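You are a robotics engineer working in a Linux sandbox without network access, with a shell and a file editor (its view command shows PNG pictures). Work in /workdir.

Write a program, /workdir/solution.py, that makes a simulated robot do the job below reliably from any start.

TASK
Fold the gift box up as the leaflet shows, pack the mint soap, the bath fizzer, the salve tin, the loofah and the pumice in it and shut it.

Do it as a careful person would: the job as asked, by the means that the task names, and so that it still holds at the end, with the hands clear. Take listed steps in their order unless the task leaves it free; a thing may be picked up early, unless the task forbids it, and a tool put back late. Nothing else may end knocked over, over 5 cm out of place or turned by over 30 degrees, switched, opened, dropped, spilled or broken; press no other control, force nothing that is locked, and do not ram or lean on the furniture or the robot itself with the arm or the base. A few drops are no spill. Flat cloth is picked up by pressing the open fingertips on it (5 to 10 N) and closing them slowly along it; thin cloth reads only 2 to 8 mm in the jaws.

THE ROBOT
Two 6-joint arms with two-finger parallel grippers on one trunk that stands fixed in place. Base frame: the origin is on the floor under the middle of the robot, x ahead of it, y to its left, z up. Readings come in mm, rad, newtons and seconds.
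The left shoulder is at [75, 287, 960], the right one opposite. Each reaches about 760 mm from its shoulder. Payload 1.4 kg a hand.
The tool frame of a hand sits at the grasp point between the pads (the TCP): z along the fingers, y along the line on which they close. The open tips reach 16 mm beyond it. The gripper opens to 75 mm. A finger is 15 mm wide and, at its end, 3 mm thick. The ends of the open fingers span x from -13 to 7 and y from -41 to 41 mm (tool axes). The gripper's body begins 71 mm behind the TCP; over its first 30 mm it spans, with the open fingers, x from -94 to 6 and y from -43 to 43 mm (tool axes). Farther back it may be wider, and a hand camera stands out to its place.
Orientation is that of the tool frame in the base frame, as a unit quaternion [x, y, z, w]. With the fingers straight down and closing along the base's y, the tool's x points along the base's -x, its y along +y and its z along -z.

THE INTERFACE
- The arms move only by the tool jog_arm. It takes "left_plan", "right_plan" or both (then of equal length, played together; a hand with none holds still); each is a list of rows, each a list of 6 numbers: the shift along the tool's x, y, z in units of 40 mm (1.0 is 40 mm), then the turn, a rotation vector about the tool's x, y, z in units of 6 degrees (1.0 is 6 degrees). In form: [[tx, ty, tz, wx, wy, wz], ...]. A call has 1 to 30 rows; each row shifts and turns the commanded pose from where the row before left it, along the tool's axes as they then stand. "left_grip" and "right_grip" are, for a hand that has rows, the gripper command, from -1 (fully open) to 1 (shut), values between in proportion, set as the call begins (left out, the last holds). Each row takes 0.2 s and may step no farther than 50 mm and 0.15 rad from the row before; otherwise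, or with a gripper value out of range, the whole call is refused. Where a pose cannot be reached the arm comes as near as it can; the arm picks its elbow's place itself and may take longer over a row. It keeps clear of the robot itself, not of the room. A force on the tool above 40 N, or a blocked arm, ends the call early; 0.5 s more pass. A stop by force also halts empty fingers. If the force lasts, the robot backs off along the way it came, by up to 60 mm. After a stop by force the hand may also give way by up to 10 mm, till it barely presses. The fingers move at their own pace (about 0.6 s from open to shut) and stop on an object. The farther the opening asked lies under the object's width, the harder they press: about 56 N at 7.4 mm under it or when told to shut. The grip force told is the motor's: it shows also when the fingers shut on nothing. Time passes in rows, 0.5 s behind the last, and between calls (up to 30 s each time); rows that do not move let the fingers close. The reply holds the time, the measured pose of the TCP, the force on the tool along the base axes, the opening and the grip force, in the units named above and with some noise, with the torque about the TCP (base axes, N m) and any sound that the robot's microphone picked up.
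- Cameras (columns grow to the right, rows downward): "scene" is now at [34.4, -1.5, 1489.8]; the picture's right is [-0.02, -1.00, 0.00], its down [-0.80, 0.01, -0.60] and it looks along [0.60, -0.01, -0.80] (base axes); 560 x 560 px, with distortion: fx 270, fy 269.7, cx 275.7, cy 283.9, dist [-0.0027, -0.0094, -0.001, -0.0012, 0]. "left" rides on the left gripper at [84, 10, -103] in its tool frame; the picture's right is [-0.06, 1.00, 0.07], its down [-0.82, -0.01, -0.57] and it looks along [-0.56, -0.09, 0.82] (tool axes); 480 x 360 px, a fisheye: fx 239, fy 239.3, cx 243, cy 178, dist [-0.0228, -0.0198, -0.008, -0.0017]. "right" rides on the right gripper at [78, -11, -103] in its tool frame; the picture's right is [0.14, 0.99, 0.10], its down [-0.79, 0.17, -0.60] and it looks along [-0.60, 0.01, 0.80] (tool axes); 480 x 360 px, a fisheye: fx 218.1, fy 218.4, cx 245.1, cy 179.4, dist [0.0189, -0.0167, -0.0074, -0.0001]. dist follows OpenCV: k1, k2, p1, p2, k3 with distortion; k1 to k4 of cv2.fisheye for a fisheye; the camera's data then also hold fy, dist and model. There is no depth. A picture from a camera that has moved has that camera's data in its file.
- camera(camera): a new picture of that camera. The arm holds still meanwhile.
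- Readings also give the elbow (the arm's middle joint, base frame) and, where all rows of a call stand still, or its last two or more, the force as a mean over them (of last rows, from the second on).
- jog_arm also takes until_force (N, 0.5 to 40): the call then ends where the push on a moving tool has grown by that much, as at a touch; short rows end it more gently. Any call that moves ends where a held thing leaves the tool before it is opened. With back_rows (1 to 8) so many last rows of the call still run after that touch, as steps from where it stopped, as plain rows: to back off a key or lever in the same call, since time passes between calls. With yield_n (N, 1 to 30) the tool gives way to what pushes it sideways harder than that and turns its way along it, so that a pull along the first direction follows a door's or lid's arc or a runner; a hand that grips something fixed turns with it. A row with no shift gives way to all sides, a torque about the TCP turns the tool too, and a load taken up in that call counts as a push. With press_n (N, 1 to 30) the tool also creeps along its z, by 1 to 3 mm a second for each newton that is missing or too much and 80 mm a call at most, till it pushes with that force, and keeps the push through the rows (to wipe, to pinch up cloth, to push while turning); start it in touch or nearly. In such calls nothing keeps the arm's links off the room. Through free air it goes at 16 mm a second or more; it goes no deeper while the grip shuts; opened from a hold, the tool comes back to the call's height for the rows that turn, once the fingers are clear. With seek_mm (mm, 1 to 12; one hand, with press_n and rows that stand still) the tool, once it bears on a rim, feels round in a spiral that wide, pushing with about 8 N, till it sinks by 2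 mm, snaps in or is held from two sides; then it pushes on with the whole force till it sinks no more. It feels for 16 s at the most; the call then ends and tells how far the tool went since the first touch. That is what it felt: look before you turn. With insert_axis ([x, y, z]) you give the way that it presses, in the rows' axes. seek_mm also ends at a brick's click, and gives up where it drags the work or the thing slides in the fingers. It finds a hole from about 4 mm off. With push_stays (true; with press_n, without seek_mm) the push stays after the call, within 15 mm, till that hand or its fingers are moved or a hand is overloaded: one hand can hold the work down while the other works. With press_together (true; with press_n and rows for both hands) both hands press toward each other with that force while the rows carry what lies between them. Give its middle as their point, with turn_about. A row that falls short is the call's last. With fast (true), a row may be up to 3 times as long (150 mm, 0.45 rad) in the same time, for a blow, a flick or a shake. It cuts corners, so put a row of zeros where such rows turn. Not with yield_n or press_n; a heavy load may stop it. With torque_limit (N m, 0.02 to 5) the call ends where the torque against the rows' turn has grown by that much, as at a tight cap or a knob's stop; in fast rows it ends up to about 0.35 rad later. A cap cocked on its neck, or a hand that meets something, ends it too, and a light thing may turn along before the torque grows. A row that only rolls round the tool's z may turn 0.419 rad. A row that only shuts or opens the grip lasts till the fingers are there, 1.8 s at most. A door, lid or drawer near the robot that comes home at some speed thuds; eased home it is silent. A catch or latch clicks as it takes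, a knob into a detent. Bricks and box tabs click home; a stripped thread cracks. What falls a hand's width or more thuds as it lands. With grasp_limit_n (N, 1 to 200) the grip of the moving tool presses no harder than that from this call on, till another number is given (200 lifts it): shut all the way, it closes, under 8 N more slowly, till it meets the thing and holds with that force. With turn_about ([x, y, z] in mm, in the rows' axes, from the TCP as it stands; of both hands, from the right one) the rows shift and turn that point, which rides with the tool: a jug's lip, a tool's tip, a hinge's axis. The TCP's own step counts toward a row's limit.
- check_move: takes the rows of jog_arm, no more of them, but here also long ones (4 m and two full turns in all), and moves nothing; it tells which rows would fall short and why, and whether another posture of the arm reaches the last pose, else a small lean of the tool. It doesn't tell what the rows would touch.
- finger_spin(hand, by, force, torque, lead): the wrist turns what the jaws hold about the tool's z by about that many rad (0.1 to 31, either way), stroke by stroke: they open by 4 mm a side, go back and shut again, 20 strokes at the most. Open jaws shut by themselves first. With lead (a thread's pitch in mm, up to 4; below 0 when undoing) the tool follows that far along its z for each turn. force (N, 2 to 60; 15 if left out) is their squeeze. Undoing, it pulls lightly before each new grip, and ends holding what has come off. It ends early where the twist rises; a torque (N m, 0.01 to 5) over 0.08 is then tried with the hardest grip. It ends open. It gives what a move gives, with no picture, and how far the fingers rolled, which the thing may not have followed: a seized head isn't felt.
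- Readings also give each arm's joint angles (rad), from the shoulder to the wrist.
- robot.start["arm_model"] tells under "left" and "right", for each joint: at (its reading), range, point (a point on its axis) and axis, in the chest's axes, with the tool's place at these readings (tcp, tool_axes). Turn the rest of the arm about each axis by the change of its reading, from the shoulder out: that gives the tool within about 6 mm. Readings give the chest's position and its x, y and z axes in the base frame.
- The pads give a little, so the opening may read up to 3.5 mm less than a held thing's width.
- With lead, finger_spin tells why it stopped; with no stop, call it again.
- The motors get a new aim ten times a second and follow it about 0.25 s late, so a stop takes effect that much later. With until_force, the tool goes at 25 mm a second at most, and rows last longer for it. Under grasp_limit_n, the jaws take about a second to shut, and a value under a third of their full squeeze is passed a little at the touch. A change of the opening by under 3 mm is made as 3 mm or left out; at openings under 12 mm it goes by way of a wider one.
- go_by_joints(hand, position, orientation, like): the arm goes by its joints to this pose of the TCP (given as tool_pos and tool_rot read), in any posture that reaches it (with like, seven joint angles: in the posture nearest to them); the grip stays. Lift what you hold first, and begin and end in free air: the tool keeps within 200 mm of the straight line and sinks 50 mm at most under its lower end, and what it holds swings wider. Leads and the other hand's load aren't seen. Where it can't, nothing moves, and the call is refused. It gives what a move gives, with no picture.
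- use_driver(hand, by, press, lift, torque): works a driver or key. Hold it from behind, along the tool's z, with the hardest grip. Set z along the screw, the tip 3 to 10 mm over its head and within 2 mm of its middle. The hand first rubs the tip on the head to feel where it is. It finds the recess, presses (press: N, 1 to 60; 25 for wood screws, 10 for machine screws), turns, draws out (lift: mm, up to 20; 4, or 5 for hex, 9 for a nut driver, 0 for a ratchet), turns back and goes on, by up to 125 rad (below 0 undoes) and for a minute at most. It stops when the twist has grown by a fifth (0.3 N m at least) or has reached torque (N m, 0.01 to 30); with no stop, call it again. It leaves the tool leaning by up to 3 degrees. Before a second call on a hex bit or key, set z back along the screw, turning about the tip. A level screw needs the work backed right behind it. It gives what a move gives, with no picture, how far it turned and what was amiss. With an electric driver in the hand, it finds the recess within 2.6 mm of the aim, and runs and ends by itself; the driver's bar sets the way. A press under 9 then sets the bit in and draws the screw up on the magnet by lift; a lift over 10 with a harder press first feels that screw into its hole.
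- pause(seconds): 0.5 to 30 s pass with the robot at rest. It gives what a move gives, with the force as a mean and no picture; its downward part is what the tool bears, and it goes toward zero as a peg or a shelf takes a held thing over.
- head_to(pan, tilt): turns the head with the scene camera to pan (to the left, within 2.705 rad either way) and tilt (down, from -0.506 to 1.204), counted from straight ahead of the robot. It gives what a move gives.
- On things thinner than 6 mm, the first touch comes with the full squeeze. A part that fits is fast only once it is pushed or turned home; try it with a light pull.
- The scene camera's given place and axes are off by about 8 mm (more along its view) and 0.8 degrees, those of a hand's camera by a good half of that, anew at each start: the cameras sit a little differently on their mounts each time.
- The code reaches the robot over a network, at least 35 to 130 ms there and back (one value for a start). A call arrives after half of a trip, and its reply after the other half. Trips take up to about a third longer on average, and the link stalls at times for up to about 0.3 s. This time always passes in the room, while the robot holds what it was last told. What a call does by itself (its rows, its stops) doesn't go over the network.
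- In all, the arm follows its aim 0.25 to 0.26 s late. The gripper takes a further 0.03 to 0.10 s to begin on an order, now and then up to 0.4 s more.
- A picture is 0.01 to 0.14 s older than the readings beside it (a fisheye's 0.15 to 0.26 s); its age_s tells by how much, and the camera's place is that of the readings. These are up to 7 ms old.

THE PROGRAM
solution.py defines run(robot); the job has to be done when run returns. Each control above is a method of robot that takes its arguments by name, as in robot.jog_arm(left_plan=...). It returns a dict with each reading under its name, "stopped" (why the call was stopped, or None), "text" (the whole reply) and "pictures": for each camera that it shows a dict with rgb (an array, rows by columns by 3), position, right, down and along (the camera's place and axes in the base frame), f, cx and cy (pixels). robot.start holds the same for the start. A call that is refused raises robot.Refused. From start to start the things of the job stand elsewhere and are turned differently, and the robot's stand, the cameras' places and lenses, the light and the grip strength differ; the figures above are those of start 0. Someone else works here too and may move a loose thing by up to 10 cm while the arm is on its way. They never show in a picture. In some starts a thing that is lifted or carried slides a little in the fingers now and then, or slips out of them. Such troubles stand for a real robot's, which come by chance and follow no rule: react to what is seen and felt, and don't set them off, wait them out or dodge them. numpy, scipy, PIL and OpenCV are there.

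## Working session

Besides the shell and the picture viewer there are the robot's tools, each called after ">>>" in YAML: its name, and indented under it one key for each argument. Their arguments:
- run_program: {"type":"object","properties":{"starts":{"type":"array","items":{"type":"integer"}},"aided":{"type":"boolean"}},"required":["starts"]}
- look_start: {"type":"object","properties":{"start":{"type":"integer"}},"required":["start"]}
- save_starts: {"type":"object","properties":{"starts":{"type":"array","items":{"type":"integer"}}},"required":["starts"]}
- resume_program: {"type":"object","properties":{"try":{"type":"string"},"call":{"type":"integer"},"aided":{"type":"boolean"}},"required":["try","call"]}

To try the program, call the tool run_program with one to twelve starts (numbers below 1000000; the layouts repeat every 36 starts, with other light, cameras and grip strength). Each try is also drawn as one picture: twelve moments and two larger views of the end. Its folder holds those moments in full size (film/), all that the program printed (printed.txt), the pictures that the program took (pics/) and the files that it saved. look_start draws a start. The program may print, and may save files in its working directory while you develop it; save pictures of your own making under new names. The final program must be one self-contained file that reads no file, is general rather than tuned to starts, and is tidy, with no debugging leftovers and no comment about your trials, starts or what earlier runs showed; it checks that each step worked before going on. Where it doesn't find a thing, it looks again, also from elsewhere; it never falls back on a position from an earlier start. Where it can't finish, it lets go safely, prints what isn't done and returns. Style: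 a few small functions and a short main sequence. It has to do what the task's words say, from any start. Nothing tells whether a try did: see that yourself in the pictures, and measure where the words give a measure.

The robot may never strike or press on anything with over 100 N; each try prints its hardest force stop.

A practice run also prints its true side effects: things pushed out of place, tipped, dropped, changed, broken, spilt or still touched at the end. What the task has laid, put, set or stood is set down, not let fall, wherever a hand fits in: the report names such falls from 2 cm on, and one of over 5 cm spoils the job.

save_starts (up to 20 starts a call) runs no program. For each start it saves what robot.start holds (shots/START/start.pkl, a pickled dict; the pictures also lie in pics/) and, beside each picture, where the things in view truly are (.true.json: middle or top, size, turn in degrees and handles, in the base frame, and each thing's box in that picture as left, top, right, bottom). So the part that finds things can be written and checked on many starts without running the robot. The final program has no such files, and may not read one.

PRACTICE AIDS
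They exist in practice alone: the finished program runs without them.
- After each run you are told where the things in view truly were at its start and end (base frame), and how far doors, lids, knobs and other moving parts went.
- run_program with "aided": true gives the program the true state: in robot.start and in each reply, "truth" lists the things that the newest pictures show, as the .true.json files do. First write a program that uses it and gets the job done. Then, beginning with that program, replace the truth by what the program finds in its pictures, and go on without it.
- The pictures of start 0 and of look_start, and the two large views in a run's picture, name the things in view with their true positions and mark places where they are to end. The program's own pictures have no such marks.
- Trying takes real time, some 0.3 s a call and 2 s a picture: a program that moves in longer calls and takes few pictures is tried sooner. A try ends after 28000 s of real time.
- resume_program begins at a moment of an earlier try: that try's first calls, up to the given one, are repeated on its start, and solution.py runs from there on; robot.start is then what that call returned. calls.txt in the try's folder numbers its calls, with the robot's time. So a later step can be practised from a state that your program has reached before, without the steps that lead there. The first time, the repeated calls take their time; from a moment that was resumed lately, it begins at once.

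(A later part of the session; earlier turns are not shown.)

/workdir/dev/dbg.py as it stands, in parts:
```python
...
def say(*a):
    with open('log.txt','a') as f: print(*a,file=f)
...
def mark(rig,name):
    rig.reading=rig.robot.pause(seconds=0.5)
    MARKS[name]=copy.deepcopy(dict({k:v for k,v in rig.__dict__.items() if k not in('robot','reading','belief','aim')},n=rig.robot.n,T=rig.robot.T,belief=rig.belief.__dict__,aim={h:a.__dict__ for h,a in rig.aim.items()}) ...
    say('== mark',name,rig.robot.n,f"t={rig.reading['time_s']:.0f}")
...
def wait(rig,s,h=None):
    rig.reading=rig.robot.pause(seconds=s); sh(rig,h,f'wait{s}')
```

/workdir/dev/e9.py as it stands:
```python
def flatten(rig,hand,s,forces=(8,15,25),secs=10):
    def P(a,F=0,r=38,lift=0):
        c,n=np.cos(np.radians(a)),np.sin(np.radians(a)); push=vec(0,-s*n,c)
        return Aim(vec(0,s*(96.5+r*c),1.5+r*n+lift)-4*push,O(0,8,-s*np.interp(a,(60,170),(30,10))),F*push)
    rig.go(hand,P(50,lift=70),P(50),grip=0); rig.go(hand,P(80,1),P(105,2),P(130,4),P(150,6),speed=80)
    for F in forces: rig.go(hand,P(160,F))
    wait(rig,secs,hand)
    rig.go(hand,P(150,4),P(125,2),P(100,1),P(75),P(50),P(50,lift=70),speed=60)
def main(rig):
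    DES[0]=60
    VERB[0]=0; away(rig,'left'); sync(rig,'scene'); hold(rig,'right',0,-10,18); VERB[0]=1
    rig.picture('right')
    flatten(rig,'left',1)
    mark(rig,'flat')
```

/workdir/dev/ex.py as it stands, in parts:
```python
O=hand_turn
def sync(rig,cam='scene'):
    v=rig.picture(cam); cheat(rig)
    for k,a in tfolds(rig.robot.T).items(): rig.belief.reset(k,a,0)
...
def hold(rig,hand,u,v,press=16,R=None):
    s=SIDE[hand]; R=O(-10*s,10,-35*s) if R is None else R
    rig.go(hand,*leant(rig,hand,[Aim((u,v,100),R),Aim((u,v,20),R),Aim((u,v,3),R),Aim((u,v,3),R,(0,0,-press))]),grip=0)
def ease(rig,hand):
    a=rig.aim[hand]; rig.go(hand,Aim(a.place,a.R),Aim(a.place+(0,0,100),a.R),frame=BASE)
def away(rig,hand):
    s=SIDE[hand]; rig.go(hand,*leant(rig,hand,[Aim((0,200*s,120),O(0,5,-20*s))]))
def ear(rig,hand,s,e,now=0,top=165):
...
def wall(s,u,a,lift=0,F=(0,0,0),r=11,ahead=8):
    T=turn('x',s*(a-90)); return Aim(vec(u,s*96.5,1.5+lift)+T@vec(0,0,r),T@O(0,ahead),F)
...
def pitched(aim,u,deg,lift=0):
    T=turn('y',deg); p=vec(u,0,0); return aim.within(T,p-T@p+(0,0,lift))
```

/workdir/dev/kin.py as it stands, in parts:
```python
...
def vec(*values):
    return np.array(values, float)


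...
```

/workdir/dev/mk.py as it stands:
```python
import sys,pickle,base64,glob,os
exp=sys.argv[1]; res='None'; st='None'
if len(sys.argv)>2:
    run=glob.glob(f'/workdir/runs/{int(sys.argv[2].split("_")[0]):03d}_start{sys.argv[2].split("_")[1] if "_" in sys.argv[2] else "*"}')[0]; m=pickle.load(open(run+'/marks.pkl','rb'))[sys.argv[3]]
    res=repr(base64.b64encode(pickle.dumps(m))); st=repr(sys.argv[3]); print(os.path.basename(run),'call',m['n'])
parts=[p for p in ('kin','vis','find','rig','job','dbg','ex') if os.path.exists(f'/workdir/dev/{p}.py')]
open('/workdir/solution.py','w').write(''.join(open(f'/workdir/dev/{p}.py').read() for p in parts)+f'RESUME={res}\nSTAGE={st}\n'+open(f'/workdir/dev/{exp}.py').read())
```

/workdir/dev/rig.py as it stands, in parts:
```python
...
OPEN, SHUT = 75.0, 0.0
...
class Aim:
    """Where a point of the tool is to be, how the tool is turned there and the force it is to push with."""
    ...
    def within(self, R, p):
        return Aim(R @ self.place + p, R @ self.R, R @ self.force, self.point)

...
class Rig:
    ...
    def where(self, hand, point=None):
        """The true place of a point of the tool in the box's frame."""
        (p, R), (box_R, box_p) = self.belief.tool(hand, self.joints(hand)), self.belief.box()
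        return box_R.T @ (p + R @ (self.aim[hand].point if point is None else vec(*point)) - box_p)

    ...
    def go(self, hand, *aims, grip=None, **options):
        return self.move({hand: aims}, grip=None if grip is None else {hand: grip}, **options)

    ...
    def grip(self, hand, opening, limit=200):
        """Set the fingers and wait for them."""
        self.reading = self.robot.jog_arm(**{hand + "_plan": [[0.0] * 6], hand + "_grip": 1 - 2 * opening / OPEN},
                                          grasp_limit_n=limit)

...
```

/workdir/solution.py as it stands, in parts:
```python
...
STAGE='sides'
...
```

>>> resume_program:
  try: "021_start27"
  call: 127
  aided: true

```text
start 27: the program ran to its end; ended at 193 s after 14 calls; force stops 0; side effects: gb is still touched; picture: runs/048_start27/film.png
truly, at the start (base frame, mm): gift box middle [368.0, 120.0, 733.0], turned -84.0 degrees; mint soap middle [384.0, -274.0, 752.0], turned 57.0 degrees; gift box inside top [370.0, 121.0, 735.0], turned -84.0 degrees; bath fizzer middle [412.0, -210.0, 752.0], turned -143.0 degrees; salve tin middle [305.0, -267.0, 752.0], turned -82.0 degrees; loofah middle [333.0, -169.0, 753.0]; pumice middle [378.0, -97.0, 753.0], turned 0.0 degrees; gift box front wall middle [267.0, 110.0, 733.0], turned to -0.0 degrees (shut 90.0, open 0.0); gift box wall top middle [240.0, 107.0, 733.0], turned to -0.0 degrees (shut 90.0, open 0.0); gift box inner wall middle [212.0, 104.0, 733.0], turned to -0.0 degrees (shut 90.0, open 0.0); treats board middle [362.0, -198.0, 736.0], turned 159.0 degrees; gift box right front ear middle [279.0, -11.0, 733.0], turned to -0.0 degrees (shut 90.0, open 0.0); gift box right side middle [381.0, 0.0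, 733.0], turned to 0.0 degrees (shut 90.0, open 0.0); gift box left front ear middle [253.0, 230.0, 733.0], turned to -0.0 degrees (shut 90.0, open 0.0); gift box left side middle [355.0, 241.0, 733.0], turned to 0.0 degrees (shut 90.0, open 0.0); gift box back wall middle [469.0, 131.0, 733.0], turned to -0.0 degrees (shut 90.0, open 0.0)
truly, at the end (base frame, mm): gift box middle [389.0, 159.0, 733.0], turned -90.0 degrees; mint soap middle [384.0, -274.0, 752.0], turned 57.0 degrees; gift box inside top [390.0, 159.0, 735.0], turned -90.0 degrees; bath fizzer middle [412.0, -210.0, 752.0], turned -143.0 degrees; salve tin middle [305.0, -267.0, 752.0], turned -82.0 degrees; loofah middle [333.0, -169.0, 753.0]; pumice middle [378.0, -97.0, 753.0], turned 0.0 degrees; gift box right side middle [389.0, 58.0, 758.0], turned to 80.2 degrees (shut 90.0, open 0.0); gift box left side middle [389.0, 253.0, 758.0], turned to 95.7 degrees (shut 90.0, open 0.0); gift box back wall middle [490.0, 159.0, 733.0], turned to 0.0 degrees (shut 90.0, open 0.0); gift box front wall middle [287.0, 159.0, 733.0], turned to 0.0 degrees (shut 90.0, open 0.0); gift box left front ear middle [295.0, 273.0, 760.0], turned to -43.9 degrees (shut 90.0, open 0.0); gift box left back ear middle [482.0, 272.0, 760.0], turned to -43.9 degrees (shut 90.0, open 0.0); gift box right back ear middle [489.0, 58.0, 757.0], turned to -0.8 degrees (shut 90.0, open 0.0); gift box right front ear middle [286.0, 58.0, 757.0], turned to -0.9 degrees (shut 90.0, open 0.0); gift box wall top middle [260.0, 159.0, 733.0], turned to -0.0 degrees (shut 90.0, open 0.0)
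truly, parts that move: gift box front wall turns from 90 (shut) to 0 (open) degrees: -0 at the start, -0 to 0.5 on the way, 0 at the end; gift box wall top turns from 90 (shut) to 0 (open) degrees: -0 at the start, -0 to -0 on the way, -0 at the end; gift box inner wall turns from 90 (shut) to 0 (open) degrees: -0 at the start, -0 to -0 on the way, -0 at the end; gift box right front ear turns from 90 (shut) to 0 (open) degrees: -0 at the start, -11.3 to 0.1 on the way, -0.9 at the end; gift box right side turns from 90 (shut) to 0 (open) degrees: 0 at the start, 0 to 141.6 on the way, 80.2 at the end; gift box left front ear turns from 90 (shut) to 0 (open) degrees: -0 at the start, -77.4 to -0 on the way, -43.9 at the end; gift box left side turns from 90 (shut) to 0 (open) degrees: 0 at the start, 0 to 160.4 on the way, 95.7 at the end; gift box back wall turns from 90 (shut) to 0 (open) degrees: -0 at the start, -0 to 0.1 on the way, 0 at the end
```

```bash
cd /workdir && dev/L
```

```text
134 l [0 124 28] [0 124 30] F [0 0 1] w0 L [8 -30] | [2 -2 -1] -0.6 ls=80 rbe=-0.9 rfe=-0.9 rs=80
135 l [0 66 24] [-3 72 26] F [0 6 8] w0 L [7 -12] | lbe=-8.5 lfe=-8.5 ls=139
136 l [0 62 18] [-4 71 24] F [0 5 12] w0 L [7 -10] | lbe=-16 lfe=-16 ls=142
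137 l [0 62 18] [-4 69 22] F [-4 6 18] w0 L [7 -10] | lbe=-24 lfe=-24 ls=146
138 l [0 62 18] [-4 67 19] F [1 10 25] w0 L [7 -11] | lbe=-40 lfe=-40 ls=151
139 wait10 l [0 62 18] [-4 65 14] F [2 8 17] w0 L [7 -11] | lbe=-77 lfe=-77 ls=160
140 l [0 124 98] [-2 123 94] F [4 1 -2] w0 L [7 -29] | lbe=-44 lfe=-44 ls=96
== mark flat 141 t=193
```

```bash
cd /workdir
python3 - <<'E'
s=open('/workdir/dev/e9.py').read()
a=s.index("def main")
s=s[:a]+'''def nudge(rig,hand,s):
    P=lambda v,w,F=0:Aim((0,s*v,w),O(0,8,-s*20),(0,-s*F,0))
    rig.go(hand,P(125,90),P(125,38),P(97,38,1.5),P(125,38),P(125,90),speed=80)
def main(rig):
    DES[0]=60
    if STAGE=='flat':
        ear(rig,'left',1,1,-44); ear(rig,'left',1,-1,-44); ear(rig,'left',1,-1,45); nudge(rig,'left',1)
        VERB[0]=0; ease(rig,'right'); away(rig,'right'); VERB[0]=1
        mark(rig,'lears')
    rig.go('left',wall(-1,0,80,r=90),grip=36); sync(rig,'left')
    rig.go('left',wall(-1,0,80,r=14)); rig.grip('left',0)
    rig.go('left',wall(-1,0,120,r=14,F=(0,0,-5)),wall(-1,0,153,r=14,F=(0,0,-7))); wait(rig,3,'left'); wait(rig,7,'left')
    rig.go('left',wall(-1,0,120,r=14,F=(0,0,-3)),wall(-1,0,88,r=14)); rig.grip('left',30); rig.go('left',wall(-1,0,88,r=100))
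    mark(rig,'rside')
'''
open('/workdir/dev/e9.py','w').write(s)
E
python3 dev/mk.py e9 48_27 flat
```

```text
048_start27 call 141
```

>>> resume_program:
  try: "048_start27"
  call: 141
  aided: true

```text
start 27: the program ran to its end; ended at 268 s after 29 calls; force stops 0; side effects: the hand isn't clear of gb; picture: runs/049_start27/film.png
truly, at the start (base frame, mm): gift box middle [368.0, 120.0, 733.0], turned -84.0 degrees; mint soap middle [384.0, -274.0, 752.0], turned 57.0 degrees; gift box inside top [370.0, 121.0, 735.0], turned -84.0 degrees; bath fizzer middle [412.0, -210.0, 752.0], turned -143.0 degrees; salve tin middle [305.0, -267.0, 752.0], turned -82.0 degrees; loofah middle [333.0, -169.0, 753.0]; pumice middle [378.0, -97.0, 753.0], turned 0.0 degrees; gift box front wall middle [267.0, 110.0, 733.0], turned to -0.0 degrees (shut 90.0, open 0.0); gift box wall top middle [240.0, 107.0, 733.0], turned to -0.0 degrees (shut 90.0, open 0.0); gift box inner wall middle [212.0, 104.0, 733.0], turned to -0.0 degrees (shut 90.0, open 0.0); treats board middle [362.0, -198.0, 736.0], turned 159.0 degrees; gift box right front ear middle [279.0, -11.0, 733.0], turned to -0.0 degrees (shut 90.0, open 0.0); gift box right side middle [381.0, 0.0, 733.0], turned to 0.0 degrees (shut 90.0, open 0.0); gift box left front ear middle [253.0, 230.0, 733.0], turned to -0.0 degrees (shut 90.0, open 0.0); gift box left side middle [355.0, 241.0, 733.0], turned to 0.0 degrees (shut 90.0, open 0.0); gift box back wall middle [469.0, 131.0, 733.0], turned to -0.0 degrees (shut 90.0, open 0.0)
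truly, at the end (base frame, mm): gift box middle [388.0, 144.0, 733.0], turned -89.0 degrees; mint soap middle [384.0, -274.0, 752.0], turned 57.0 degrees; gift box inside top [389.0, 144.0, 735.0], turned -89.0 degrees; bath fizzer middle [412.0, -210.0, 752.0], turned -143.0 degrees; salve tin middle [305.0, -267.0, 752.0], turned -82.0 degrees; loofah middle [333.0, -169.0, 753.0]; pumice middle [378.0, -97.0, 753.0], turned 0.0 degrees; gift box right side middle [390.0, 39.0, 757.0], turned to 71.9 degrees (shut 90.0, open 0.0); gift box right front ear middle [288.0, 37.0, 756.0], turned to -0.9 degrees (shut 90.0, open 0.0); gift box right back ear middle [491.0, 41.0, 756.0], turned to -0.8 degrees (shut 90.0, open 0.0); gift box front wall middle [286.0, 141.0, 733.0], turned to -0.0 degrees (shut 90.0, open 0.0); gift box back wall middle [489.0, 146.0, 733.0], turned to -0.0 degrees (shut 90.0, open 0.0); gift box wall top middle [259.0, 141.0, 733.0], turned to 0.0 degrees (shut 90.0, open 0.0); gift box left front ear middle [312.0, 208.0, 757.0], turned to 87.5 degrees (shut 90.0, open 0.0); gift box left back ear middle [461.0, 213.0, 757.0], turned to 86.9 degrees (shut 90.0, open 0.0); gift box inner wall middle [231.0, 140.0, 733.0], turned to 0.0 degrees (shut 90.0, open 0.0)
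truly, parts that move: gift box front wall turns from 90 (shut) to 0 (open) degrees: -0 at the start, -0 to -0 on the way, -0 at the end; gift box wall top turns from 90 (shut) to 0 (open) degrees: -0 at the start, -0 to -0 on the way, 0 at the end; gift box inner wall turns from 90 (shut) to 0 (open) degrees: -0 at the start, -0 to -0 on the way, 0 at the end; gift box right front ear turns from 90 (shut) to 0 (open) degrees: -0 at the start, -0.9 to -0 on the way, -0.9 at the end; gift box right side turns from 90 (shut) to 0 (open) degrees: 0 at the start, 0 to 80.2 on the way, 71.9 at the end; gift box left front ear turns from 90 (shut) to 0 (open) degrees: -0 at the start, -77.4 to 153.6 on the way, 87.5 at the end; gift box left side turns from 90 (shut) to 0 (open) degrees: 0 at the start, 0 to 160.4 on the way, 91.9 at the end; gift box back wall turns from 90 (shut) to 0 (open) degrees: -0 at the start, -0 to -0 on the way, -0 at the end
```

```bash
cd /workdir && dev/L
```

```text
142 l [85 141 15] [87 140 18] F [0 0 1] w0 L [0 -22] | [2 -2 -1] -0.6 lbe=-44 ls=96 rbe=-0.8 rfe=-0.9 rs=80
143 l [39 84 36] [43 77 34] F [7 -1 -2] w0 L [-1 4] | lbe=152 lfe=-44 ls=87
144 wait3 l [39 84 36] [42 79 33] F [2 -1 -1] w0 L [-2 4] | lbe=153
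145 l [95 64 80] [93 62 77] F [6 -1 -1] w0 L [-11 -11] | lbe=87 ls=84
146 l [-85 141 15] [-85 142 17] F [-1 0 0] w0 L [0 -22] | 
147 l [-73 60 32] [-102 71 25] F [-5 4 -1] w0 L [8 3] | lfe=70 ls=92
148 wait3 l [-73 60 32] [-102 71 25] F [-3 2 -1] w0 L [8 3] | 
149 l [-108 75 75] [-110 73 73] F [0 0 -1] w0 L [3 -17] | lfe=35
150 l [-115 89 15] [-114 86 17] F [1 1 3] w0 L [6 -21] | 
151 l [-39 84 36] [-41 79 36] F [-2 0 1] w0 L [2 4] gap23 | lfe=154 ls=81
152 wait3 l [-39 84 36] [-41 79 36] F [-2 -1 2] w0 L [2 4] gap23 | 
153 l [-95 64 80] [-97 63 78] F [0 0 -2] w0 L [16 -9] | lfe=88
155 l [0 125 90] [-2 121 87] F [-1 -1 0] w0 L [7 -20] | ls=92
== mark lears 158 t=243
 !! 159 left hand out of reach, approached as far as the arm can row 9 (row 9: the arm would meet the other arm; short by 19.0 mm and 0.035 rad)
159 l [-2 -97 108] [-2 -97 108] F [-3 3 0] w36 L [8 7] gap-16 | 
 !! 162 left hand out of reach, approached as far as the arm can row 1 (row 1: the arm would meet the other arm; short by 18.0 mm and 0.017 rad)
162 l [-3 -98 101] [-3 -98 101] F [-3 4 2] w36 L [8 8] gap-14 | 
164 l [0 -84 8] [-9 -82 6] F [-2 2 8] w0 L [6 -62] | 
165 wait3 l [0 -84 8] [-9 -82 6] F [-1 1 8] w0 L [6 -62] | 
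166 wait7 l [0 -84 8] [-9 -82 6] F [0 0 9] w0 L [6 -62] | 
167 l [0 -97 15] [-1 -96 14] F [-3 4 1] w0 L [8 2] gap-2 | [1 -3 -1] -0.6 rs=75
 !! 169 left hand out of reach, approached as far as the arm can row 1 (row 1: the arm would meet the other arm; short by 26.0 mm and 0.0 rad)
169 l [-2 -95 30] [-2 -95 30] F [0 -2 0] w30 L [8 2] gap-2 | [0 -17 -1] 0.4 rs=72
== mark rside 170 t=268
```

```bash
cd /workdir && python3 - <<'E'
s=open('/workdir/dev/e9.py').read()
a=s.index("def main")
s=s[:a].replace('''    for F in forces: rig.go(hand,P(160,F))
''','''    for F in (15,20,24,24,27,27):
        rig.go(hand,P(155,F)); u,v,w=rig.where(hand); a=np.degrees(np.arctan2(w-1.5,s*v-96.5)+4/np.hypot(w-1.5,s*v-96.5)); say('   est',a)
        if a>150: break
    rig.go(hand,P(152,10))
''')+'''def main(rig):
    DES[0]=60
    if STAGE=='lears':
        VERB[0]=0; hold(rig,'left',0,10,18); VERB[0]=1; sync(rig,'left')
        flatten(rig,'right',-1)
        ear(rig,'right',-1,1,-40); ear(rig,'right',-1,-1,-40); ear(rig,'right',-1,-1,45); nudge(rig,'right',-1)
        VERB[0]=0; away(rig,'right'); ease(rig,'left'); VERB[0]=1
        mark(rig,'ears')
    h='left'; G=lambda r=10:wall(1,-35,90,ahead=-18,r=r)
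    rig.go(h,G(90),grip=30); sync(rig,h); rig.go(h,G()); rig.grip(h,0)
    rig.go(h,pitched(G(),-76.5,-24,4),pitched(G(),-76.5,-48,8)); wait(rig,4,h); rig.go(h,pitched(G(),-76.5,-24,4),G()); rig.grip(h,30); rig.go(h,G(90))
    sync(rig,h); VERB[0]=0; away(rig,h); hold(rig,"right",25,-10,18,O(30,15,33)); VERB[0]=1
    mark(rig,'hold')
'''
open('/workdir/dev/e9.py','w').write(s)
E
python3 dev/mk.py e9 49_27 lears
```

```text
049_start27 call 158
```

>>> resume_program:
  try: "049_start27"
  call: 158
  aided: true

```text
start 27: the program ran to its end; ended at 339 s after 42 calls; force stops 0; side effects: gb is still touched; picture: runs/050_start27/film.png
truly, at the start (base frame, mm): gift box middle [368.0, 120.0, 733.0], turned -84.0 degrees; mint soap middle [384.0, -274.0, 752.0], turned 57.0 degrees; gift box inside top [370.0, 121.0, 735.0], turned -84.0 degrees; bath fizzer middle [412.0, -210.0, 752.0], turned -143.0 degrees; salve tin middle [305.0, -267.0, 752.0], turned -82.0 degrees; loofah middle [333.0, -169.0, 753.0]; pumice middle [378.0, -97.0, 753.0], turned 0.0 degrees; gift box front wall middle [267.0, 110.0, 733.0], turned to -0.0 degrees (shut 90.0, open 0.0); gift box wall top middle [240.0, 107.0, 733.0], turned to -0.0 degrees (shut 90.0, open 0.0); gift box inner wall middle [212.0, 104.0, 733.0], turned to -0.0 degrees (shut 90.0, open 0.0); treats board middle [362.0, -198.0, 736.0], turned 159.0 degrees; gift box right front ear middle [279.0, -11.0, 733.0], turned to -0.0 degrees (shut 90.0, open 0.0); gift box right side middle [381.0, 0.0, 733.0], turned to 0.0 degrees (shut 90.0, open 0.0); gift box left front ear middle [253.0, 230.0, 733.0], turned to -0.0 degrees (shut 90.0, open 0.0); gift box left side middle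 [355.0, 241.0, 733.0], turned to 0.0 degrees (shut 90.0, open 0.0); gift box back wall middle [469.0, 131.0, 733.0], turned to -0.0 degrees (shut 90.0, open 0.0)
truly, at the end (base frame, mm): gift box middle [382.0, 154.0, 733.0], turned -91.0 degrees; mint soap middle [384.0, -274.0, 752.0], turned 57.0 degrees; gift box inside top [384.0, 154.0, 735.0], turned -91.0 degrees; bath fizzer middle [412.0, -210.0, 752.0], turned -143.0 degrees; loofah middle [333.0, -169.0, 753.0]; pumice middle [378.0, -97.0, 753.0], turned 0.0 degrees; gift box right back ear middle [456.0, 84.0, 758.0], turned to 87.4 degrees (shut 90.0, open 0.0); gift box back wall middle [484.0, 153.0, 733.0], turned to 0.0 degrees (shut 90.0, open 0.0); gift box right side middle [381.0, 58.0, 758.0], turned to 89.5 degrees (shut 90.0, open 0.0); gift box left back ear middle [458.0, 222.0, 758.0], turned to 86.9 degrees (shut 90.0, open 0.0); gift box right front ear middle [306.0, 88.0, 758.0], turned to 85.2 degrees (shut 90.0, open 0.0); gift box left side middle [384.0, 251.0, 758.0], turned to 90.4 degrees (shut 90.0, open 0.0); gift box front wall middle [282.0, 156.0, 741.0], turned to 17.3 degrees (shut 90.0, open 0.0); gift box left front ear middle [308.0, 223.0, 758.0], turned to 86.7 degrees (shut 90.0, open 0.0); gift box wall top middle [256.0, 156.0, 749.0], turned to 1.3 degrees (shut 90.0, open 0.0); gift box lid middle [580.0, 152.0, 733.0], turned to 0.0 degrees (shut 90.0, open 0.0)
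truly, parts that move: gift box front wall turns from 90 (shut) to 0 (open) degrees: -0 at the start, -0 to 36.5 on the way, 17.3 at the end; gift box wall top turns from 90 (shut) to 0 (open) degrees: -0 at the start, -0 to 3.3 on the way, 1.3 at the end; gift box inner wall turns from 90 (shut) to 0 (open) degrees: -0 at the start, -0 to 1.6 on the way, 1.4 at the end; gift box right front ear turns from 90 (shut) to 0 (open) degrees: -0 at the start, -43.9 to 151.3 on the way, 85.2 at the end; gift box right side turns from 90 (shut) to 0 (open) degrees: 0 at the start, 0 to 150.4 on the way, 89.5 at the end; gift box left front ear turns from 90 (shut) to 0 (open) degrees: -0 at the start, -43.9 to 153.6 on the way, 86.7 at the end; gift box left side turns from 90 (shut) to 0 (open) degrees: 0 at the start, 0 to 95.7 on the way, 90.4 at the end; gift box back wall turns from 90 (shut) to 0 (open) degrees: -0 at the start, -0 to 0.2 on the way, 0 at the end
```

```bash
cd /workdir && dev/L
```

```text
162 r [0 -124 28] [0 -125 29] F [1 0 1] w0 L [8 30] | [2 -2 -1] -0.6 lbe=87 lfe=88 ls=92 rbe=-0.8 rfe=-0.9 rs=80
163 r [0 -66 24] [-1 -70 29] F [-5 -10 8] w0 L [8 13] | rbe=-6.6 rfe=-6.6 rs=138
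164 r [0 -64 21] [-2 -66 25] F [1 -5 13] w0 L [8 13] | rbe=-21 rfe=-21 rs=144
 est 147.77396827884527
165 r [0 -64 21] [-2 -64 22] F [1 -8 16] w0 L [8 13] | rbe=-33 rfe=-33 rs=149
 est 153.60199862961215
166 r [0 -65 23] [-1 -65 23] F [-1 -4 8] w0 L [8 13] | rbe=-42 rfe=-42 rs=150
167 wait10 r [0 -65 23] [-1 -65 23] F [1 -3 8] w0 L [8 13] | rbe=-44 rfe=-44
168 r [0 -124 98] [-3 -126 92] F [0 0 -2] w0 L [8 29] | rbe=-23 rfe=-23 rs=90
169 r [88 -140 15] [87 -139 18] F [7 4 -1] w0 L [0 22] | 
170 r [39 -84 36] [46 -82 36] F [7 8 0] w0 L [8 5] DESYNCr67 | rbe=154 rs=80
171 wait3 r [39 -84 36] [45 -82 35] F [1 0 0] w0 L [8 5] | 
172 r [95 -64 80] [93 -66 73] F [7 5 -2] w0 L [4 26] | rbe=88
173 r [-88 -140 15] [-89 -141 17] F [-1 1 1] w0 L [0 22] | 
174 r [-73 -60 32] [-100 -90 21] F [-6 -9 -1] w0 L [8 -5] | rfe=32 rs=92
175 wait3 r [-73 -60 32] [-100 -90 21] F [-3 -5 1] w0 L [8 -5] | 
176 r [-108 -75 75] [-109 -77 71] F [1 1 -1] w0 L [4 17] | rfe=11 rs=89
177 r [-115 -89 15] [-115 -83 16] F [-2 -2 1] w0 L [6 22] | rfe=27
178 r [-39 -84 36] [-42 -80 38] F [-4 -7 0] w0 L [2 -3] gap6 | rfe=151 rs=77
179 wait3 r [-39 -84 36] [-42 -80 38] F [-2 -2 1] w0 L [2 -3] gap5 | 
180 r [-95 -64 80] [-97 -65 76] F [1 2 -1] w0 L [16 10] | rfe=86
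182 r [0 -125 90] [-4 -126 85] F [-1 -1 -2] w0 L [8 20] | rs=90
== mark ears 185 t=316
186 l [-35 97 92] [-34 95 93] F [-4 2 1] w30 L [-18 0] | 
189 l [-35 97 12] [-33 94 13] F [-2 1 2] w30 L [-18 0] | 
191 l [-57 96 47] [-60 94 47] F [1 2 3] w2 L [24 0] | [-30 -5 54] -0.6 tilt41 front=36 inner=1.6 lfe=87 ls=90 rs=90 top=3.3
192 wait4 l [-57 96 47] [-60 94 46] F [1 0 1] w2 L [24 0] | 
193 l [-35 97 12] [-37 94 14] F [-4 1 2] w2 L [-18 0] | [-6 -7 0] -1.6 front=17 rfe=85 top=1.4
195 l [-35 97 92] [-36 95 89] F [3 -1 -2] w30 L [-19 0] | [-6 -7 -1] -1.6 
== mark hold 200 t=339
```

```bash
cd /workdir
cat > dev/e8.py <<'E'
def main(rig):
    h='left'; V=45; DES[0]=70
    L=lambda u,w,l,o=OPEN,F=0,D=0,a=8:Aim((u,V,w),O(-90,a,l),(F,0,-D),(0,-o/2,16))
    U=lambda u,w,l,o=0,F=0,D=0,a=8:Aim((u,V,w),O(-90,a,l),(F,0,-D),(0,o/2+2,16))
    if STAGE in('hold',):
        rig.go(h,L(-150,110,0).within(np.eye(3),vec(0,140,0)),L(-181,110,0),L(-181,14,2),grip=OPEN)
        rig.go(h,*[L(u,w,l,F=f) for u,w,l,f in ((-168,22,10,2),(-148,42,20,3),(-118,56,22,3))],speed=80)
        rig.go(h,L(-98,65,15,50,2),L(-80,68,12,50,2.5),grip=50); wait(rig,3,h)
        rig.go(h,L(-135,52,15,50),L(-160,75,5,50),L(-160,115,0,50))
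        rig.go(h,U(-155,115,0),U(-155,62,0),grip=0)
        mark(rig,'up')
    if STAGE in('hold','up'):
        rig.go(h,U(-135,68,10,0,1),U(-105,83,20,0,2),U(-75,88,25,0,3),speed=80)
        rig.go(h,U(-55,82,30,0,6,3))
        rig.go(h,U(-42,68,30,0,3,6))
        rig.go(h,U(-40,53,20,0,0,7))
        rig.go(h,U(-40,53,20,20,0,7),grip=20); rig.go(h,U(-40,53,20,42,0,7),grip=42)
        mark(rig,'over')
    rig.go(h,L(-81,30,10,42,0,8),speed=80)
    rig.go(h,L(-81,20,4,36,0,8),grip=36)
    rig.go(h,L(-79,20,3,22,1,4),grip=22)
    rig.go(h,L(-78,20,0,9,1,4),grip=0); rig.grip(h,0); wait(rig,1,h)
    rig.go(h,L(-78,22,0,9),grip=30); wait(rig,1,h)
    rig.go(h,L(-73.2,120,0,0))
    mark(rig,'roll')
E
python3 dev/mk.py e8 50_27 hold
```

```text
050_start27 call 200
```

>>> resume_program:
  try: "050_start27"
  call: 200
  aided: true

```text
start 27: the program ran to its end; ended at 375 s after 24 calls; force stops 0; side effects: gb is still touched; picture: runs/051_start27/film.png
truly, at the start (base frame, mm): gift box middle [368.0, 120.0, 733.0], turned -84.0 degrees; mint soap middle [384.0, -274.0, 752.0], turned 57.0 degrees; gift box inside top [370.0, 121.0, 735.0], turned -84.0 degrees; bath fizzer middle [412.0, -210.0, 752.0], turned -143.0 degrees; salve tin middle [305.0, -267.0, 752.0], turned -82.0 degrees; loofah middle [333.0, -169.0, 753.0]; pumice middle [378.0, -97.0, 753.0], turned 0.0 degrees; gift box front wall middle [267.0, 110.0, 733.0], turned to -0.0 degrees (shut 90.0, open 0.0); gift box wall top middle [240.0, 107.0, 733.0], turned to -0.0 degrees (shut 90.0, open 0.0); gift box inner wall middle [212.0, 104.0, 733.0], turned to -0.0 degrees (shut 90.0, open 0.0); treats board middle [362.0, -198.0, 736.0], turned 159.0 degrees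; gift box right front ear middle [279.0, -11.0, 733.0], turned to -0.0 degrees (shut 90.0, open 0.0); gift box right side middle [381.0, 0.0, 733.0], turned to 0.0 degrees (shut 90.0, open 0.0); gift box left front ear middle [253.0, 230.0, 733.0], turned to -0.0 degrees (shut 90.0, open 0.0); gift box left side middle [355.0, 241.0, 733.0], turned to 0.0 degrees (shut 90.0, open 0.0); gift box back wall middle [469.0, 131.0, 733.0], turned to -0.0 degrees (shut 90.0, open 0.0)
truly, at the end (base frame, mm): gift box middle [382.0, 154.0, 733.0], turned -90.0 degrees; mint soap middle [384.0, -274.0, 752.0], turned 57.0 degrees; gift box inside top [383.0, 154.0, 735.0], turned -90.0 degrees; bath fizzer middle [412.0, -210.0, 752.0], turned -143.0 degrees; salve tin middle [305.0, -267.0, 752.0], turned -82.0 degrees; loofah middle [333.0, -169.0, 753.0]; pumice middle [378.0, -97.0, 753.0], turned 0.0 degrees; gift box right back ear middle [455.0, 85.0, 758.0], turned to 87.4 degrees (shut 90.0, open 0.0); gift box back wall middle [483.0, 153.0, 733.0], turned to 0.0 degrees (shut 90.0, open 0.0); gift box right side middle [381.0, 58.0, 758.0], turned to 90.0 degrees (shut 90.0, open 0.0); gift box inner wall middle [292.0, 155.0, 795.0], turned to 26.5 degrees (shut 90.0, open 0.0); gift box left back ear middle [457.0, 223.0, 758.0], turned to 86.9 degrees (shut 90.0, open 0.0); gift box wall top middle [275.0, 155.0, 775.0], turned to 55.9 degrees (shut 90.0, open 0.0); gift box left front ear middle [308.0, 222.0, 758.0], turned to 87.6 degrees (shut 90.0, open 0.0); gift box right front ear middle [306.0, 88.0, 758.0], turned to 87.2 degrees (shut 90.0, open 0.0); gift box left side middle [382.0, 251.0, 758.0], turned to 90.1 degrees (shut 90.0, open 0.0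)
truly, parts that move: gift box front wall turns from 90 (shut) to 0 (open) degrees: -0 at the start, -0 to 90.6 on the way, 88.4 at the end; gift box wall top turns from 90 (shut) to 0 (open) degrees: -0 at the start, -0 to 97.5 on the way, 55.9 at the end; gift box inner wall turns from 90 (shut) to 0 (open) degrees: -0 at the start, -0 to 55.8 on the way, 26.5 at the end; gift box right front ear turns from 90 (shut) to 0 (open) degrees: -0 at the start, -43.9 to 151.3 on the way, 87.2 at the end; gift box right side turns from 90 (shut) to 0 (open) degrees: 0 at the start, 0 to 150.4 on the way, 90 at the end; gift box left front ear turns from 90 (shut) to 0 (open) degrees: -0 at the start, -0 to 90.1 on the way, 87.6 at the end; gift box left side turns from 90 (shut) to 0 (open) degrees: 0 at the start, 0 to 91.9 on the way, 90.1 at the end; gift box back wall turns from 90 (shut) to 0 (open) degrees: -0 at the start, -0 to 0.2 on the way, 0 at the end
```

```bash
cd /workdir && dev/L
```

```text
201 l [-181 45 14] [-181 42 16] F [0 0 2] w74 L [2 -8] | [2 -2 -1] -0.6 front=17 inner=1.4 lbe=87 lfe=87 rbe=87 rfe=85 rs=90 top=1.3
202 l [-118 45 56] [-117 43 57] F [-3 2 1] w75 L [22 -8] | front=52 inner=6.8 lfe=88 rfe=86 rs=89 top=8.1
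203 l [-80 45 68] [-79 44 68] F [-7 0 0] w50 L [12 -8] | front=87 inner=3.2 lfe=89 ls=90 top=4.5
204 wait3 l [-80 45 68] [-79 44 69] F [-4 0 -1] w50 L [12 -8] | 
205 l [-160 45 115] [-161 44 113] F [2 -1 -1] w49 L [0 -8] | inner=1.4 lfe=88 top=1.4
206 l [-155 45 62] [-153 43 63] F [2 0 1] w0 L [0 -8] | front=47
== mark up 207 t=356
208 l [-75 45 88] [-72 43 90] F [-3 1 0] w0 L [26 -8] | front=90 inner=3.7 lfe=90 rfe=90 rs=88 top=4.9
209 l [-55 45 82] [-53 43 84] F [-5 0 2] w0 L [30 -8] | inner=14 top=25
210 l [-42 45 68] [-42 42 69] F [-3 -1 7] w0 L [30 -8] | top=56
211 l [-40 45 53] [-41 42 51] F [0 0 6] w0 L [19 -8] | front=89 inner=11 rs=89 top=87
212 l [-40 45 53] [-29 40 58] F [3 -1 5] w20 L [22 -9] | front=85 lfe=89 rs=90 top=94
213 l [-40 45 53] [-14 39 68] F [7 0 6] w41 L [25 -9] | 
== mark over 214 t=364
215 l [-81 45 30] [-55 40 39] F [2 0 8] w41 L [16 -8] | front=86 inner=45 top=86
216 l [-81 45 20] [-56 39 23] F [1 0 6] w36 L [9 -8] | front=89 inner=56 top=98
217 l [-79 45 20] [-49 39 25] F [1 -1 1] w22 L [9 -9] | inner=47 top=96
218 l [-78 45 20] [-51 39 24] F [2 0 2] w0 L [6 -9] | inner=45 top=96
220 wait1 l [-78 45 20] [-51 39 24] F [2 0 2] w0 L [6 -9] | 
221 l [-78 45 22] [-44 37 28] F [4 0 -1] w30 L [7 -9] | inner=52 top=96
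222 wait1 l [-78 45 22] [-44 37 28] F [4 0 0] w30 L [7 -9] | 
223 l [-73 45 120] [-73 46 118] F [-1 0 -1] w30 L [0 -7] | [2 -2 -1] 0.4 inner=26 lfe=88 rfe=87 top=56
== mark roll 224 t=375
```

```bash
cd /workdir && python3 - <<'E'
s=open('/workdir/dev/e8.py').read()
s=s.replace("    rig.go(h,L(-81,30,10,42,0,8),speed=80)","    rig.go(h,L(-83,100,10,42),L(-83,58,10,42),grip=42); rig.go(h,L(-83,44,10,42,0,6),speed=80)\n    rig.go(h,L(-82,30,8,42,0,8),speed=80)")
open('/workdir/dev/e8.py','w').write(s)
E
python3 dev/mk.py e8 51_27 roll
```

```text
051_start27 call 224
```

>>> resume_program:
  try: "051_start27"
  call: 224
  aided: true

```text
start 27: the program ran to its end; ended at 389 s after 12 calls; force stops 1, the hardest at 45 N; side effects: the hand isn't clear of gb; picture: runs/052_start27/film.png
truly, at the start (base frame, mm): gift box middle [368.0, 120.0, 733.0], turned -84.0 degrees; mint soap middle [384.0, -274.0, 752.0], turned 57.0 degrees; gift box inside top [370.0, 121.0, 735.0], turned -84.0 degrees; bath fizzer middle [412.0, -210.0, 752.0], turned -143.0 degrees; salve tin middle [305.0, -267.0, 752.0], turned -82.0 degrees; loofah middle [333.0, -169.0, 753.0]; pumice middle [378.0, -97.0, 753.0], turned 0.0 degrees; gift box front wall middle [267.0, 110.0, 733.0], turned to -0.0 degrees (shut 90.0, open 0.0); gift box wall top middle [240.0, 107.0, 733.0], turned to -0.0 degrees (shut 90.0, open 0.0); gift box inner wall middle [212.0, 104.0, 733.0], turned to -0.0 degrees (shut 90.0, open 0.0); treats board middle [362.0, -198.0, 736.0], turned 159.0 degrees; gift box right front ear middle [279.0, -11.0, 733.0], turned to -0.0 degrees (shut 90.0, open 0.0); gift box right side middle [381.0, 0.0, 733.0], turned to 0.0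 degrees (shut 90.0, open 0.0); gift box left front ear middle [253.0, 230.0, 733.0], turned to -0.0 degrees (shut 90.0, open 0.0); gift box left side middle [355.0, 241.0, 733.0], turned to 0.0 degrees (shut 90.0, open 0.0); gift box back wall middle [469.0, 131.0, 733.0], turned to -0.0 degrees (shut 90.0, open 0.0)
truly, at the end (base frame, mm): gift box middle [387.0, 156.0, 733.0], turned -94.0 degrees; mint soap middle [384.0, -274.0, 752.0], turned 57.0 degrees; gift box inside top [389.0, 155.0, 735.0], turned -94.0 degrees; bath fizzer middle [412.0, -210.0, 752.0], turned -143.0 degrees; salve tin middle [305.0, -267.0, 752.0], turned -82.0 degrees; loofah middle [333.0, -169.0, 753.0]; pumice middle [378.0, -97.0, 753.0], turned 0.0 degrees; gift box right back ear middle [456.0, 81.0, 758.0], turned to 87.1 degrees (shut 90.0, open 0.0); gift box back wall middle [488.0, 148.0, 733.0], turned to -0.0 degrees (shut 90.0, open 0.0); gift box right side middle [380.0, 59.0, 758.0], turned to 90.4 degrees (shut 90.0, open 0.0); gift box inner wall middle [266.0, 164.0, 779.0], turned to 25.7 degrees (shut 90.0, open 0.0); gift box left back ear middle [467.0, 218.0, 757.0], turned to 86.5 degrees (shut 90.0, open 0.0); gift box left front ear middle [318.0, 227.0, 757.0], turned to 87.7 degrees (shut 90.0, open 0.0); gift box right front ear middle [307.0, 94.0, 758.0], turned to 85.9 degrees (shut 90.0, open 0.0); gift box left side middle [394.0, 251.0, 758.0], turned to 91.5 degrees (shut 90.0, open 0.0); gift box wall top middle [263.0, 165.0, 752.0], turned to 55.8 degrees (shut 90.0, open 0.0)
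truly, parts that move: gift box front wall turns from 90 (shut) to 0 (open) degrees: -0 at the start, -0 to 90.6 on the way, 18.2 at the end; gift box wall top turns from 90 (shut) to 0 (open) degrees: -0 at the start, -0 to 97.5 on the way, 55.8 at the end; gift box inner wall turns from 90 (shut) to 0 (open) degrees: -0 at the start, -0 to 55.8 on the way, 25.7 at the end; gift box right front ear turns from 90 (shut) to 0 (open) degrees: -0 at the start, -0 to 90 on the way, 85.9 at the end; gift box right side turns from 90 (shut) to 0 (open) degrees: 0 at the start, 0 to 91 on the way, 90.4 at the end; gift box left front ear turns from 90 (shut) to 0 (open) degrees: -0 at the start, -0 to 114.6 on the way, 87.7 at the end; gift box left side turns from 90 (shut) to 0 (open) degrees: 0 at the start, 0 to 92 on the way, 91.5 at the end; gift box back wall turns from 90 (shut) to 0 (open) degrees: -0 at the start, -0 to -0 on the way, -0 at the end
```

```bash
cd /workdir && dev/L
```

```text
225 l [-83 45 58] [-80 42 61] F [-1 -1 2] w42 L [10 -8] | [2 -2 -1] 0.4 front=46 inner=33 lbe=87 lfe=88 ls=90 rbe=87 rs=90 top=74
226 l [-83 45 44] [-81 41 51] F [-2 2 15] w42 L [10 -9] | front=41 inner=38 ls=91 rs=91 top=84
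227 l [-82 45 30] [-82 43 48] F [-6 -1 28] w42 L [8 -7] | 
228 l [-81 45 20] [-82 43 47] F [-6 0 36] w36 L [4 -7] | lfe=89
 !! 229 stopped stopped in row 1 (left hand): the force on the tool passed its limit at 45 N (the readings are from after the stop); the commanded pose is now the measured one
229 l [-73 47 70] [-73 47 70] F [0 0 4] w28 L [2 -7] | [1 -1 -1] -0.6 front=39 inner=36 lfe=88 top=81
230 l [-78 45 20] [-72 42 13] F [-2 0 2] w0 L [1 -9] | [4 -3 -1] -2.6 front=18 inner=26 lfe=106 ls=92 top=56
232 wait1 l [-78 45 20] [-71 42 12] F [0 -1 0] w0 L [1 -8] | lfe=107
233 l [-78 45 22] [-77 44 13] F [0 -1 -1] w30 L [0 -8] | [6 -1 -1] -3.6 lfe=115
234 wait1 l [-78 45 22] [-77 44 14] F [0 -1 -2] w30 L [0 -8] | 
235 l [-73 45 120] [-73 46 110] F [-4 1 -1] w30 L [0 -8] | [7 0 -1] -3.6 lfe=88 rfe=86
== mark roll 236 t=389
```

```bash
cd /workdir && python3 - <<'E'
s=open('/workdir/dev/e8.py').read()
a=s.index("        rig.go(h,U(-135,68,10,0,1)"); b=s.index("    rig.go(h,L(-82,30,8,42,0,8)")
s=s[:a]+'''        rig.go(h,U(-135,68,10,0,1),speed=80)
        rig.go(h,U(-105,83,18,42,2),U(-75,88,25,42,3),U(-55,82,30,42,6,3),U(-42,68,30,42,3,6),U(-40,53,20,42,0,7),speed=80,grip=42)
        mark(rig,'over')
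'''+s[b:]
open('/workdir/dev/e8.py','w').write(s)
E
python3 dev/mk.py e8 51_27 up
```

```text
051_start27 call 207
```

>>> resume_program:
  try: "051_start27"
  call: 207
  aided: true

```text
start 27: the program ran to its end; ended at 373 s after 13 calls; force stops 0; side effects: the hand isn't clear of gb; picture: runs/053_start27/film.png
truly, at the start (base frame, mm): gift box middle [368.0, 120.0, 733.0], turned -84.0 degrees; mint soap middle [384.0, -274.0, 752.0], turned 57.0 degrees; gift box inside top [370.0, 121.0, 735.0], turned -84.0 degrees; bath fizzer middle [412.0, -210.0, 752.0], turned -143.0 degrees; salve tin middle [305.0, -267.0, 752.0], turned -82.0 degrees; loofah middle [333.0, -169.0, 753.0]; pumice middle [378.0, -97.0, 753.0], turned 0.0 degrees; gift box front wall middle [267.0, 110.0, 733.0], turned to -0.0 degrees (shut 90.0, open 0.0); gift box wall top middle [240.0, 107.0, 733.0], turned to -0.0 degrees (shut 90.0, open 0.0); gift box inner wall middle [212.0, 104.0, 733.0], turned to -0.0 degrees (shut 90.0, open 0.0); treats board middle [362.0, -198.0, 736.0], turned 159.0 degrees; gift box right front ear middle [279.0, -11.0, 733.0], turned to -0.0 degrees (shut 90.0, open 0.0); gift box right side middle [381.0, 0.0, 733.0], turned to 0.0 degrees (shut 90.0, open 0.0); gift box left front ear middle [253.0, 230.0, 733.0], turned to -0.0 degrees (shut 90.0, open 0.0); gift box left side middle [355.0, 241.0, 733.0], turned to 0.0 degrees (shut 90.0, open 0.0); gift box back wall middle [469.0, 131.0, 733.0], turned to -0.0 degrees (shut 90.0, open 0.0)
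truly, at the end (base frame, mm): gift box middle [377.0, 160.0, 733.0], turned -90.0 degrees; mint soap middle [384.0, -274.0, 752.0], turned 57.0 degrees; gift box inside top [379.0, 160.0, 735.0], turned -90.0 degrees; bath fizzer middle [412.0, -210.0, 752.0], turned -143.0 degrees; salve tin middle [305.0, -267.0, 752.0], turned -82.0 degrees; loofah middle [333.0, -169.0, 753.0]; pumice middle [378.0, -97.0, 753.0], turned 0.0 degrees; gift box right back ear middle [452.0, 91.0, 758.0], turned to 87.2 degrees (shut 90.0, open 0.0); gift box back wall middle [478.0, 160.0, 733.0], turned to -0.1 degrees (shut 90.0, open 0.0); gift box right side middle [377.0, 63.0, 758.0], turned to 90.1 degrees (shut 90.0, open 0.0); gift box inner wall middle [292.0, 159.0, 792.0], turned to 41.5 degrees (shut 90.0, open 0.0); gift box left back ear middle [452.0, 229.0, 758.0], turned to 86.7 degrees (shut 90.0, open 0.0); gift box wall top middle [271.0, 159.0, 775.0], turned to 53.3 degrees (shut 90.0, open 0.0); gift box left front ear middle [303.0, 227.0, 758.0], turned to 87.6 degrees (shut 90.0, open 0.0); gift box right front ear middle [303.0, 92.0, 758.0], turned to 87.4 degrees (shut 90.0, open 0.0); gift box front wall middle [285.0, 159.0, 753.0], turned to 51.2 degrees (shut 90.0, open 0.0)
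truly, parts that move: gift box front wall turns from 90 (shut) to 0 (open) degrees: -0 at the start, -0 to 90.5 on the way, 51.2 at the end; gift box wall top turns from 90 (shut) to 0 (open) degrees: -0 at the start, -0 to 98.3 on the way, 53.3 at the end; gift box inner wall turns from 90 (shut) to 0 (open) degrees: -0 at the start, -0 to 78.4 on the way, 41.5 at the end; gift box right front ear turns from 90 (shut) to 0 (open) degrees: -0 at the start, -0 to 89.5 on the way, 87.4 at the end; gift box right side turns from 90 (shut) to 0 (open) degrees: 0 at the start, 0 to 90.1 on the way, 90.1 at the end; gift box left front ear turns from 90 (shut) to 0 (open) degrees: -0 at the start, -0 to 90.1 on the way, 87.6 at the end; gift box left side turns from 90 (shut) to 0 (open) degrees: 0 at the start, 0 to 90.4 on the way, 90.1 at the end; gift box back wall turns from 90 (shut) to 0 (open) degrees: -0 at the start, -0.1 to 1 on the way, -0.1 at the end
```

```bash
cd /workdir && dev/L
```

```text
208 l [-135 45 68] [-143 44 67] F [-1 -2 2] w0 L [8 -8] | [2 -2 -1] -0.6 front=51 inner=1.4 lbe=87 lfe=88 rbe=87 rfe=86 rs=88 top=1.4
209 l [-40 45 53] [-43 42 50] F [0 0 4] w42 L [19 -9] | front=88 inner=11 lfe=90 ls=90 rs=89 top=87
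== mark over 210 t=361
211 l [-82 45 30] [-82 42 29] F [-2 0 7] w42 L [8 -8] | front=90 inner=20 rs=90 top=98
212 l [-81 45 20] [-80 43 19] F [-1 0 6] w35 L [5 -8] | inner=41
 !! 213 stopped stopped in row 1 (left hand): the held thing left the tool; the commanded pose is now the measured one
213 l [-68 45 37] [-68 45 37] F [-1 -1 1] w20 L [3 -8] | [4 -2 0] -0.6 front=89 inner=67 top=94
214 l [-78 45 20] [-64 42 22] F [-4 0 5] w18 L [3 -8] | [13 -2 1] -0.6 tilt1 back=1.0 inner=76 rfe=90 top=88
216 wait1 l [-78 45 20] [-64 42 22] F [-3 -1 4] w17 L [3 -8] | inner=78 top=86
217 l [-78 45 22] [-69 44 23] F [0 -1 1] w30 L [2 -8] | [5 0 -1] 0.4 back=-0.0 front=87 inner=66 top=82
218 wait1 l [-78 45 22] [-69 44 23] F [0 -1 2] w30 L [2 -8] | 
219 l [-73 45 120] [-74 48 116] F [0 0 -2] w29 L [0 -7] | [-4 4 -1] 0.4 front=51 inner=42 lfe=88 rfe=87 top=53
== mark roll 220 t=373
```

```bash
cd /workdir && python3 - <<'E'
s=open('/workdir/dev/e8.py').read()
a=s.index("    rig.go(h,L(-82,30,8,42,0,8)")
s=s[:a]+'''    rig.go(h,L(-82,30,8,42,0,8),L(-81,18,3,42,0,6),speed=80)
    rig.grip(h,27); rig.go(h,L(-80,8,0,27,1,6))
    mark(rig,'deep')
    rig.go(h,Aim((-72,V,8),O(-90,8,2)))
    rig.grip(h,0); wait(rig,1,h)
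    rig.grip(h,30); wait(rig,1,h)
    rig.go(h,L(-73.2,120,0,0))
    mark(rig,'roll')
'''
open('/workdir/dev/e8.py','w').write(s)
E
python3 dev/mk.py e8 53_27 over
```

```text
053_start27 call 210
```

>>> resume_program:
  try: "053_start27"
  call: 210
  aided: true

```text
start 27: the program ran to its end; ended at 374 s after 11 calls; force stops 0; side effects: gb is still touched; picture: runs/054_start27/film.png
truly, at the start (base frame, mm): gift box middle [368.0, 120.0, 733.0], turned -84.0 degrees; mint soap middle [384.0, -274.0, 752.0], turned 57.0 degrees; gift box inside top [370.0, 121.0, 735.0], turned -84.0 degrees; bath fizzer middle [412.0, -210.0, 752.0], turned -143.0 degrees; salve tin middle [305.0, -267.0, 752.0], turned -82.0 degrees; loofah middle [333.0, -169.0, 753.0]; pumice middle [378.0, -97.0, 753.0], turned 0.0 degrees; gift box front wall middle [267.0, 110.0, 733.0], turned to -0.0 degrees (shut 90.0, open 0.0); gift box wall top middle [240.0, 107.0, 733.0], turned to -0.0 degrees (shut 90.0, open 0.0); gift box inner wall middle [212.0, 104.0, 733.0], turned to -0.0 degrees (shut 90.0, open 0.0); treats board middle [362.0, -198.0, 736.0], turned 159.0 degrees; gift box right front ear middle [279.0, -11.0, 733.0], turned to -0.0 degrees (shut 90.0, open 0.0); gift box right side middle [381.0, 0.0, 733.0], turned to 0.0 degrees (shut 90.0, open 0.0); gift box left front ear middle [253.0, 230.0, 733.0], turned to -0.0 degrees (shut 90.0, open 0.0); gift box left side middle [355.0, 241.0, 733.0], turned to 0.0 degrees (shut 90.0, open 0.0); gift box back wall middle [469.0, 131.0, 733.0], turned to -0.0 degrees (shut 90.0, open 0.0)
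truly, at the end (base frame, mm): gift box middle [383.0, 154.0, 733.0], turned -91.0 degrees; mint soap middle [384.0, -274.0, 752.0], turned 57.0 degrees; gift box inside top [385.0, 154.0, 735.0], turned -91.0 degrees; bath fizzer middle [412.0, -210.0, 752.0], turned -143.0 degrees; loofah middle [333.0, -169.0, 753.0]; pumice middle [378.0, -97.0, 753.0], turned 0.0 degrees; gift box right back ear middle [456.0, 84.0, 758.0], turned to 87.4 degrees (shut 90.0, open 0.0); gift box back wall middle [484.0, 153.0, 733.0], turned to 0.0 degrees (shut 90.0, open 0.0); gift box right side middle [381.0, 58.0, 758.0], turned to 90.1 degrees (shut 90.0, open 0.0); gift box inner wall middle [301.0, 156.0, 784.0], turned to 60.0 degrees (shut 90.0, open 0.0); gift box left back ear middle [459.0, 222.0, 758.0], turned to 86.9 degrees (shut 90.0, open 0.0); gift box wall top middle [277.0, 156.0, 775.0], turned to 55.3 degrees (shut 90.0, open 0.0); gift box left front ear middle [310.0, 223.0, 758.0], turned to 87.6 degrees (shut 90.0, open 0.0); gift box right front ear middle [307.0, 88.0, 758.0], turned to 87.4 degrees (shut 90.0, open 0.0); gift box front wall middle [291.0, 156.0, 753.0], turned to 51.8 degrees (shut 90.0, open 0.0); gift box left side middle [384.0, 251.0, 758.0], turned to 90.1 degrees (shut 90.0, open 0.0)
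truly, parts that move: gift box front wall turns from 90 (shut) to 0 (open) degrees: -0 at the start, -0 to 90.5 on the way, 51.8 at the end; gift box wall top turns from 90 (shut) to 0 (open) degrees: -0 at the start, -0 to 98.2 on the way, 55.3 at the end; gift box inner wall turns from 90 (shut) to 0 (open) degrees: -0 at the start, -0 to 111.4 on the way, 60 at the end; gift box right front ear turns from 90 (shut) to 0 (open) degrees: -0 at the start, -0 to 90.4 on the way, 87.4 at the end; gift box right side turns from 90 (shut) to 0 (open) degrees: 0 at the start, 0 to 90.1 on the way, 90.1 at the end; gift box left front ear turns from 90 (shut) to 0 (open) degrees: -0 at the start, -0 to 90 on the way, 87.6 at the end; gift box left side turns from 90 (shut) to 0 (open) degrees: 0 at the start, 0 to 90.1 on the way, 90.1 at the end; gift box back wall turns from 90 (shut) to 0 (open) degrees: -0 at the start, -0 to -0 on the way, 0 at the end
```

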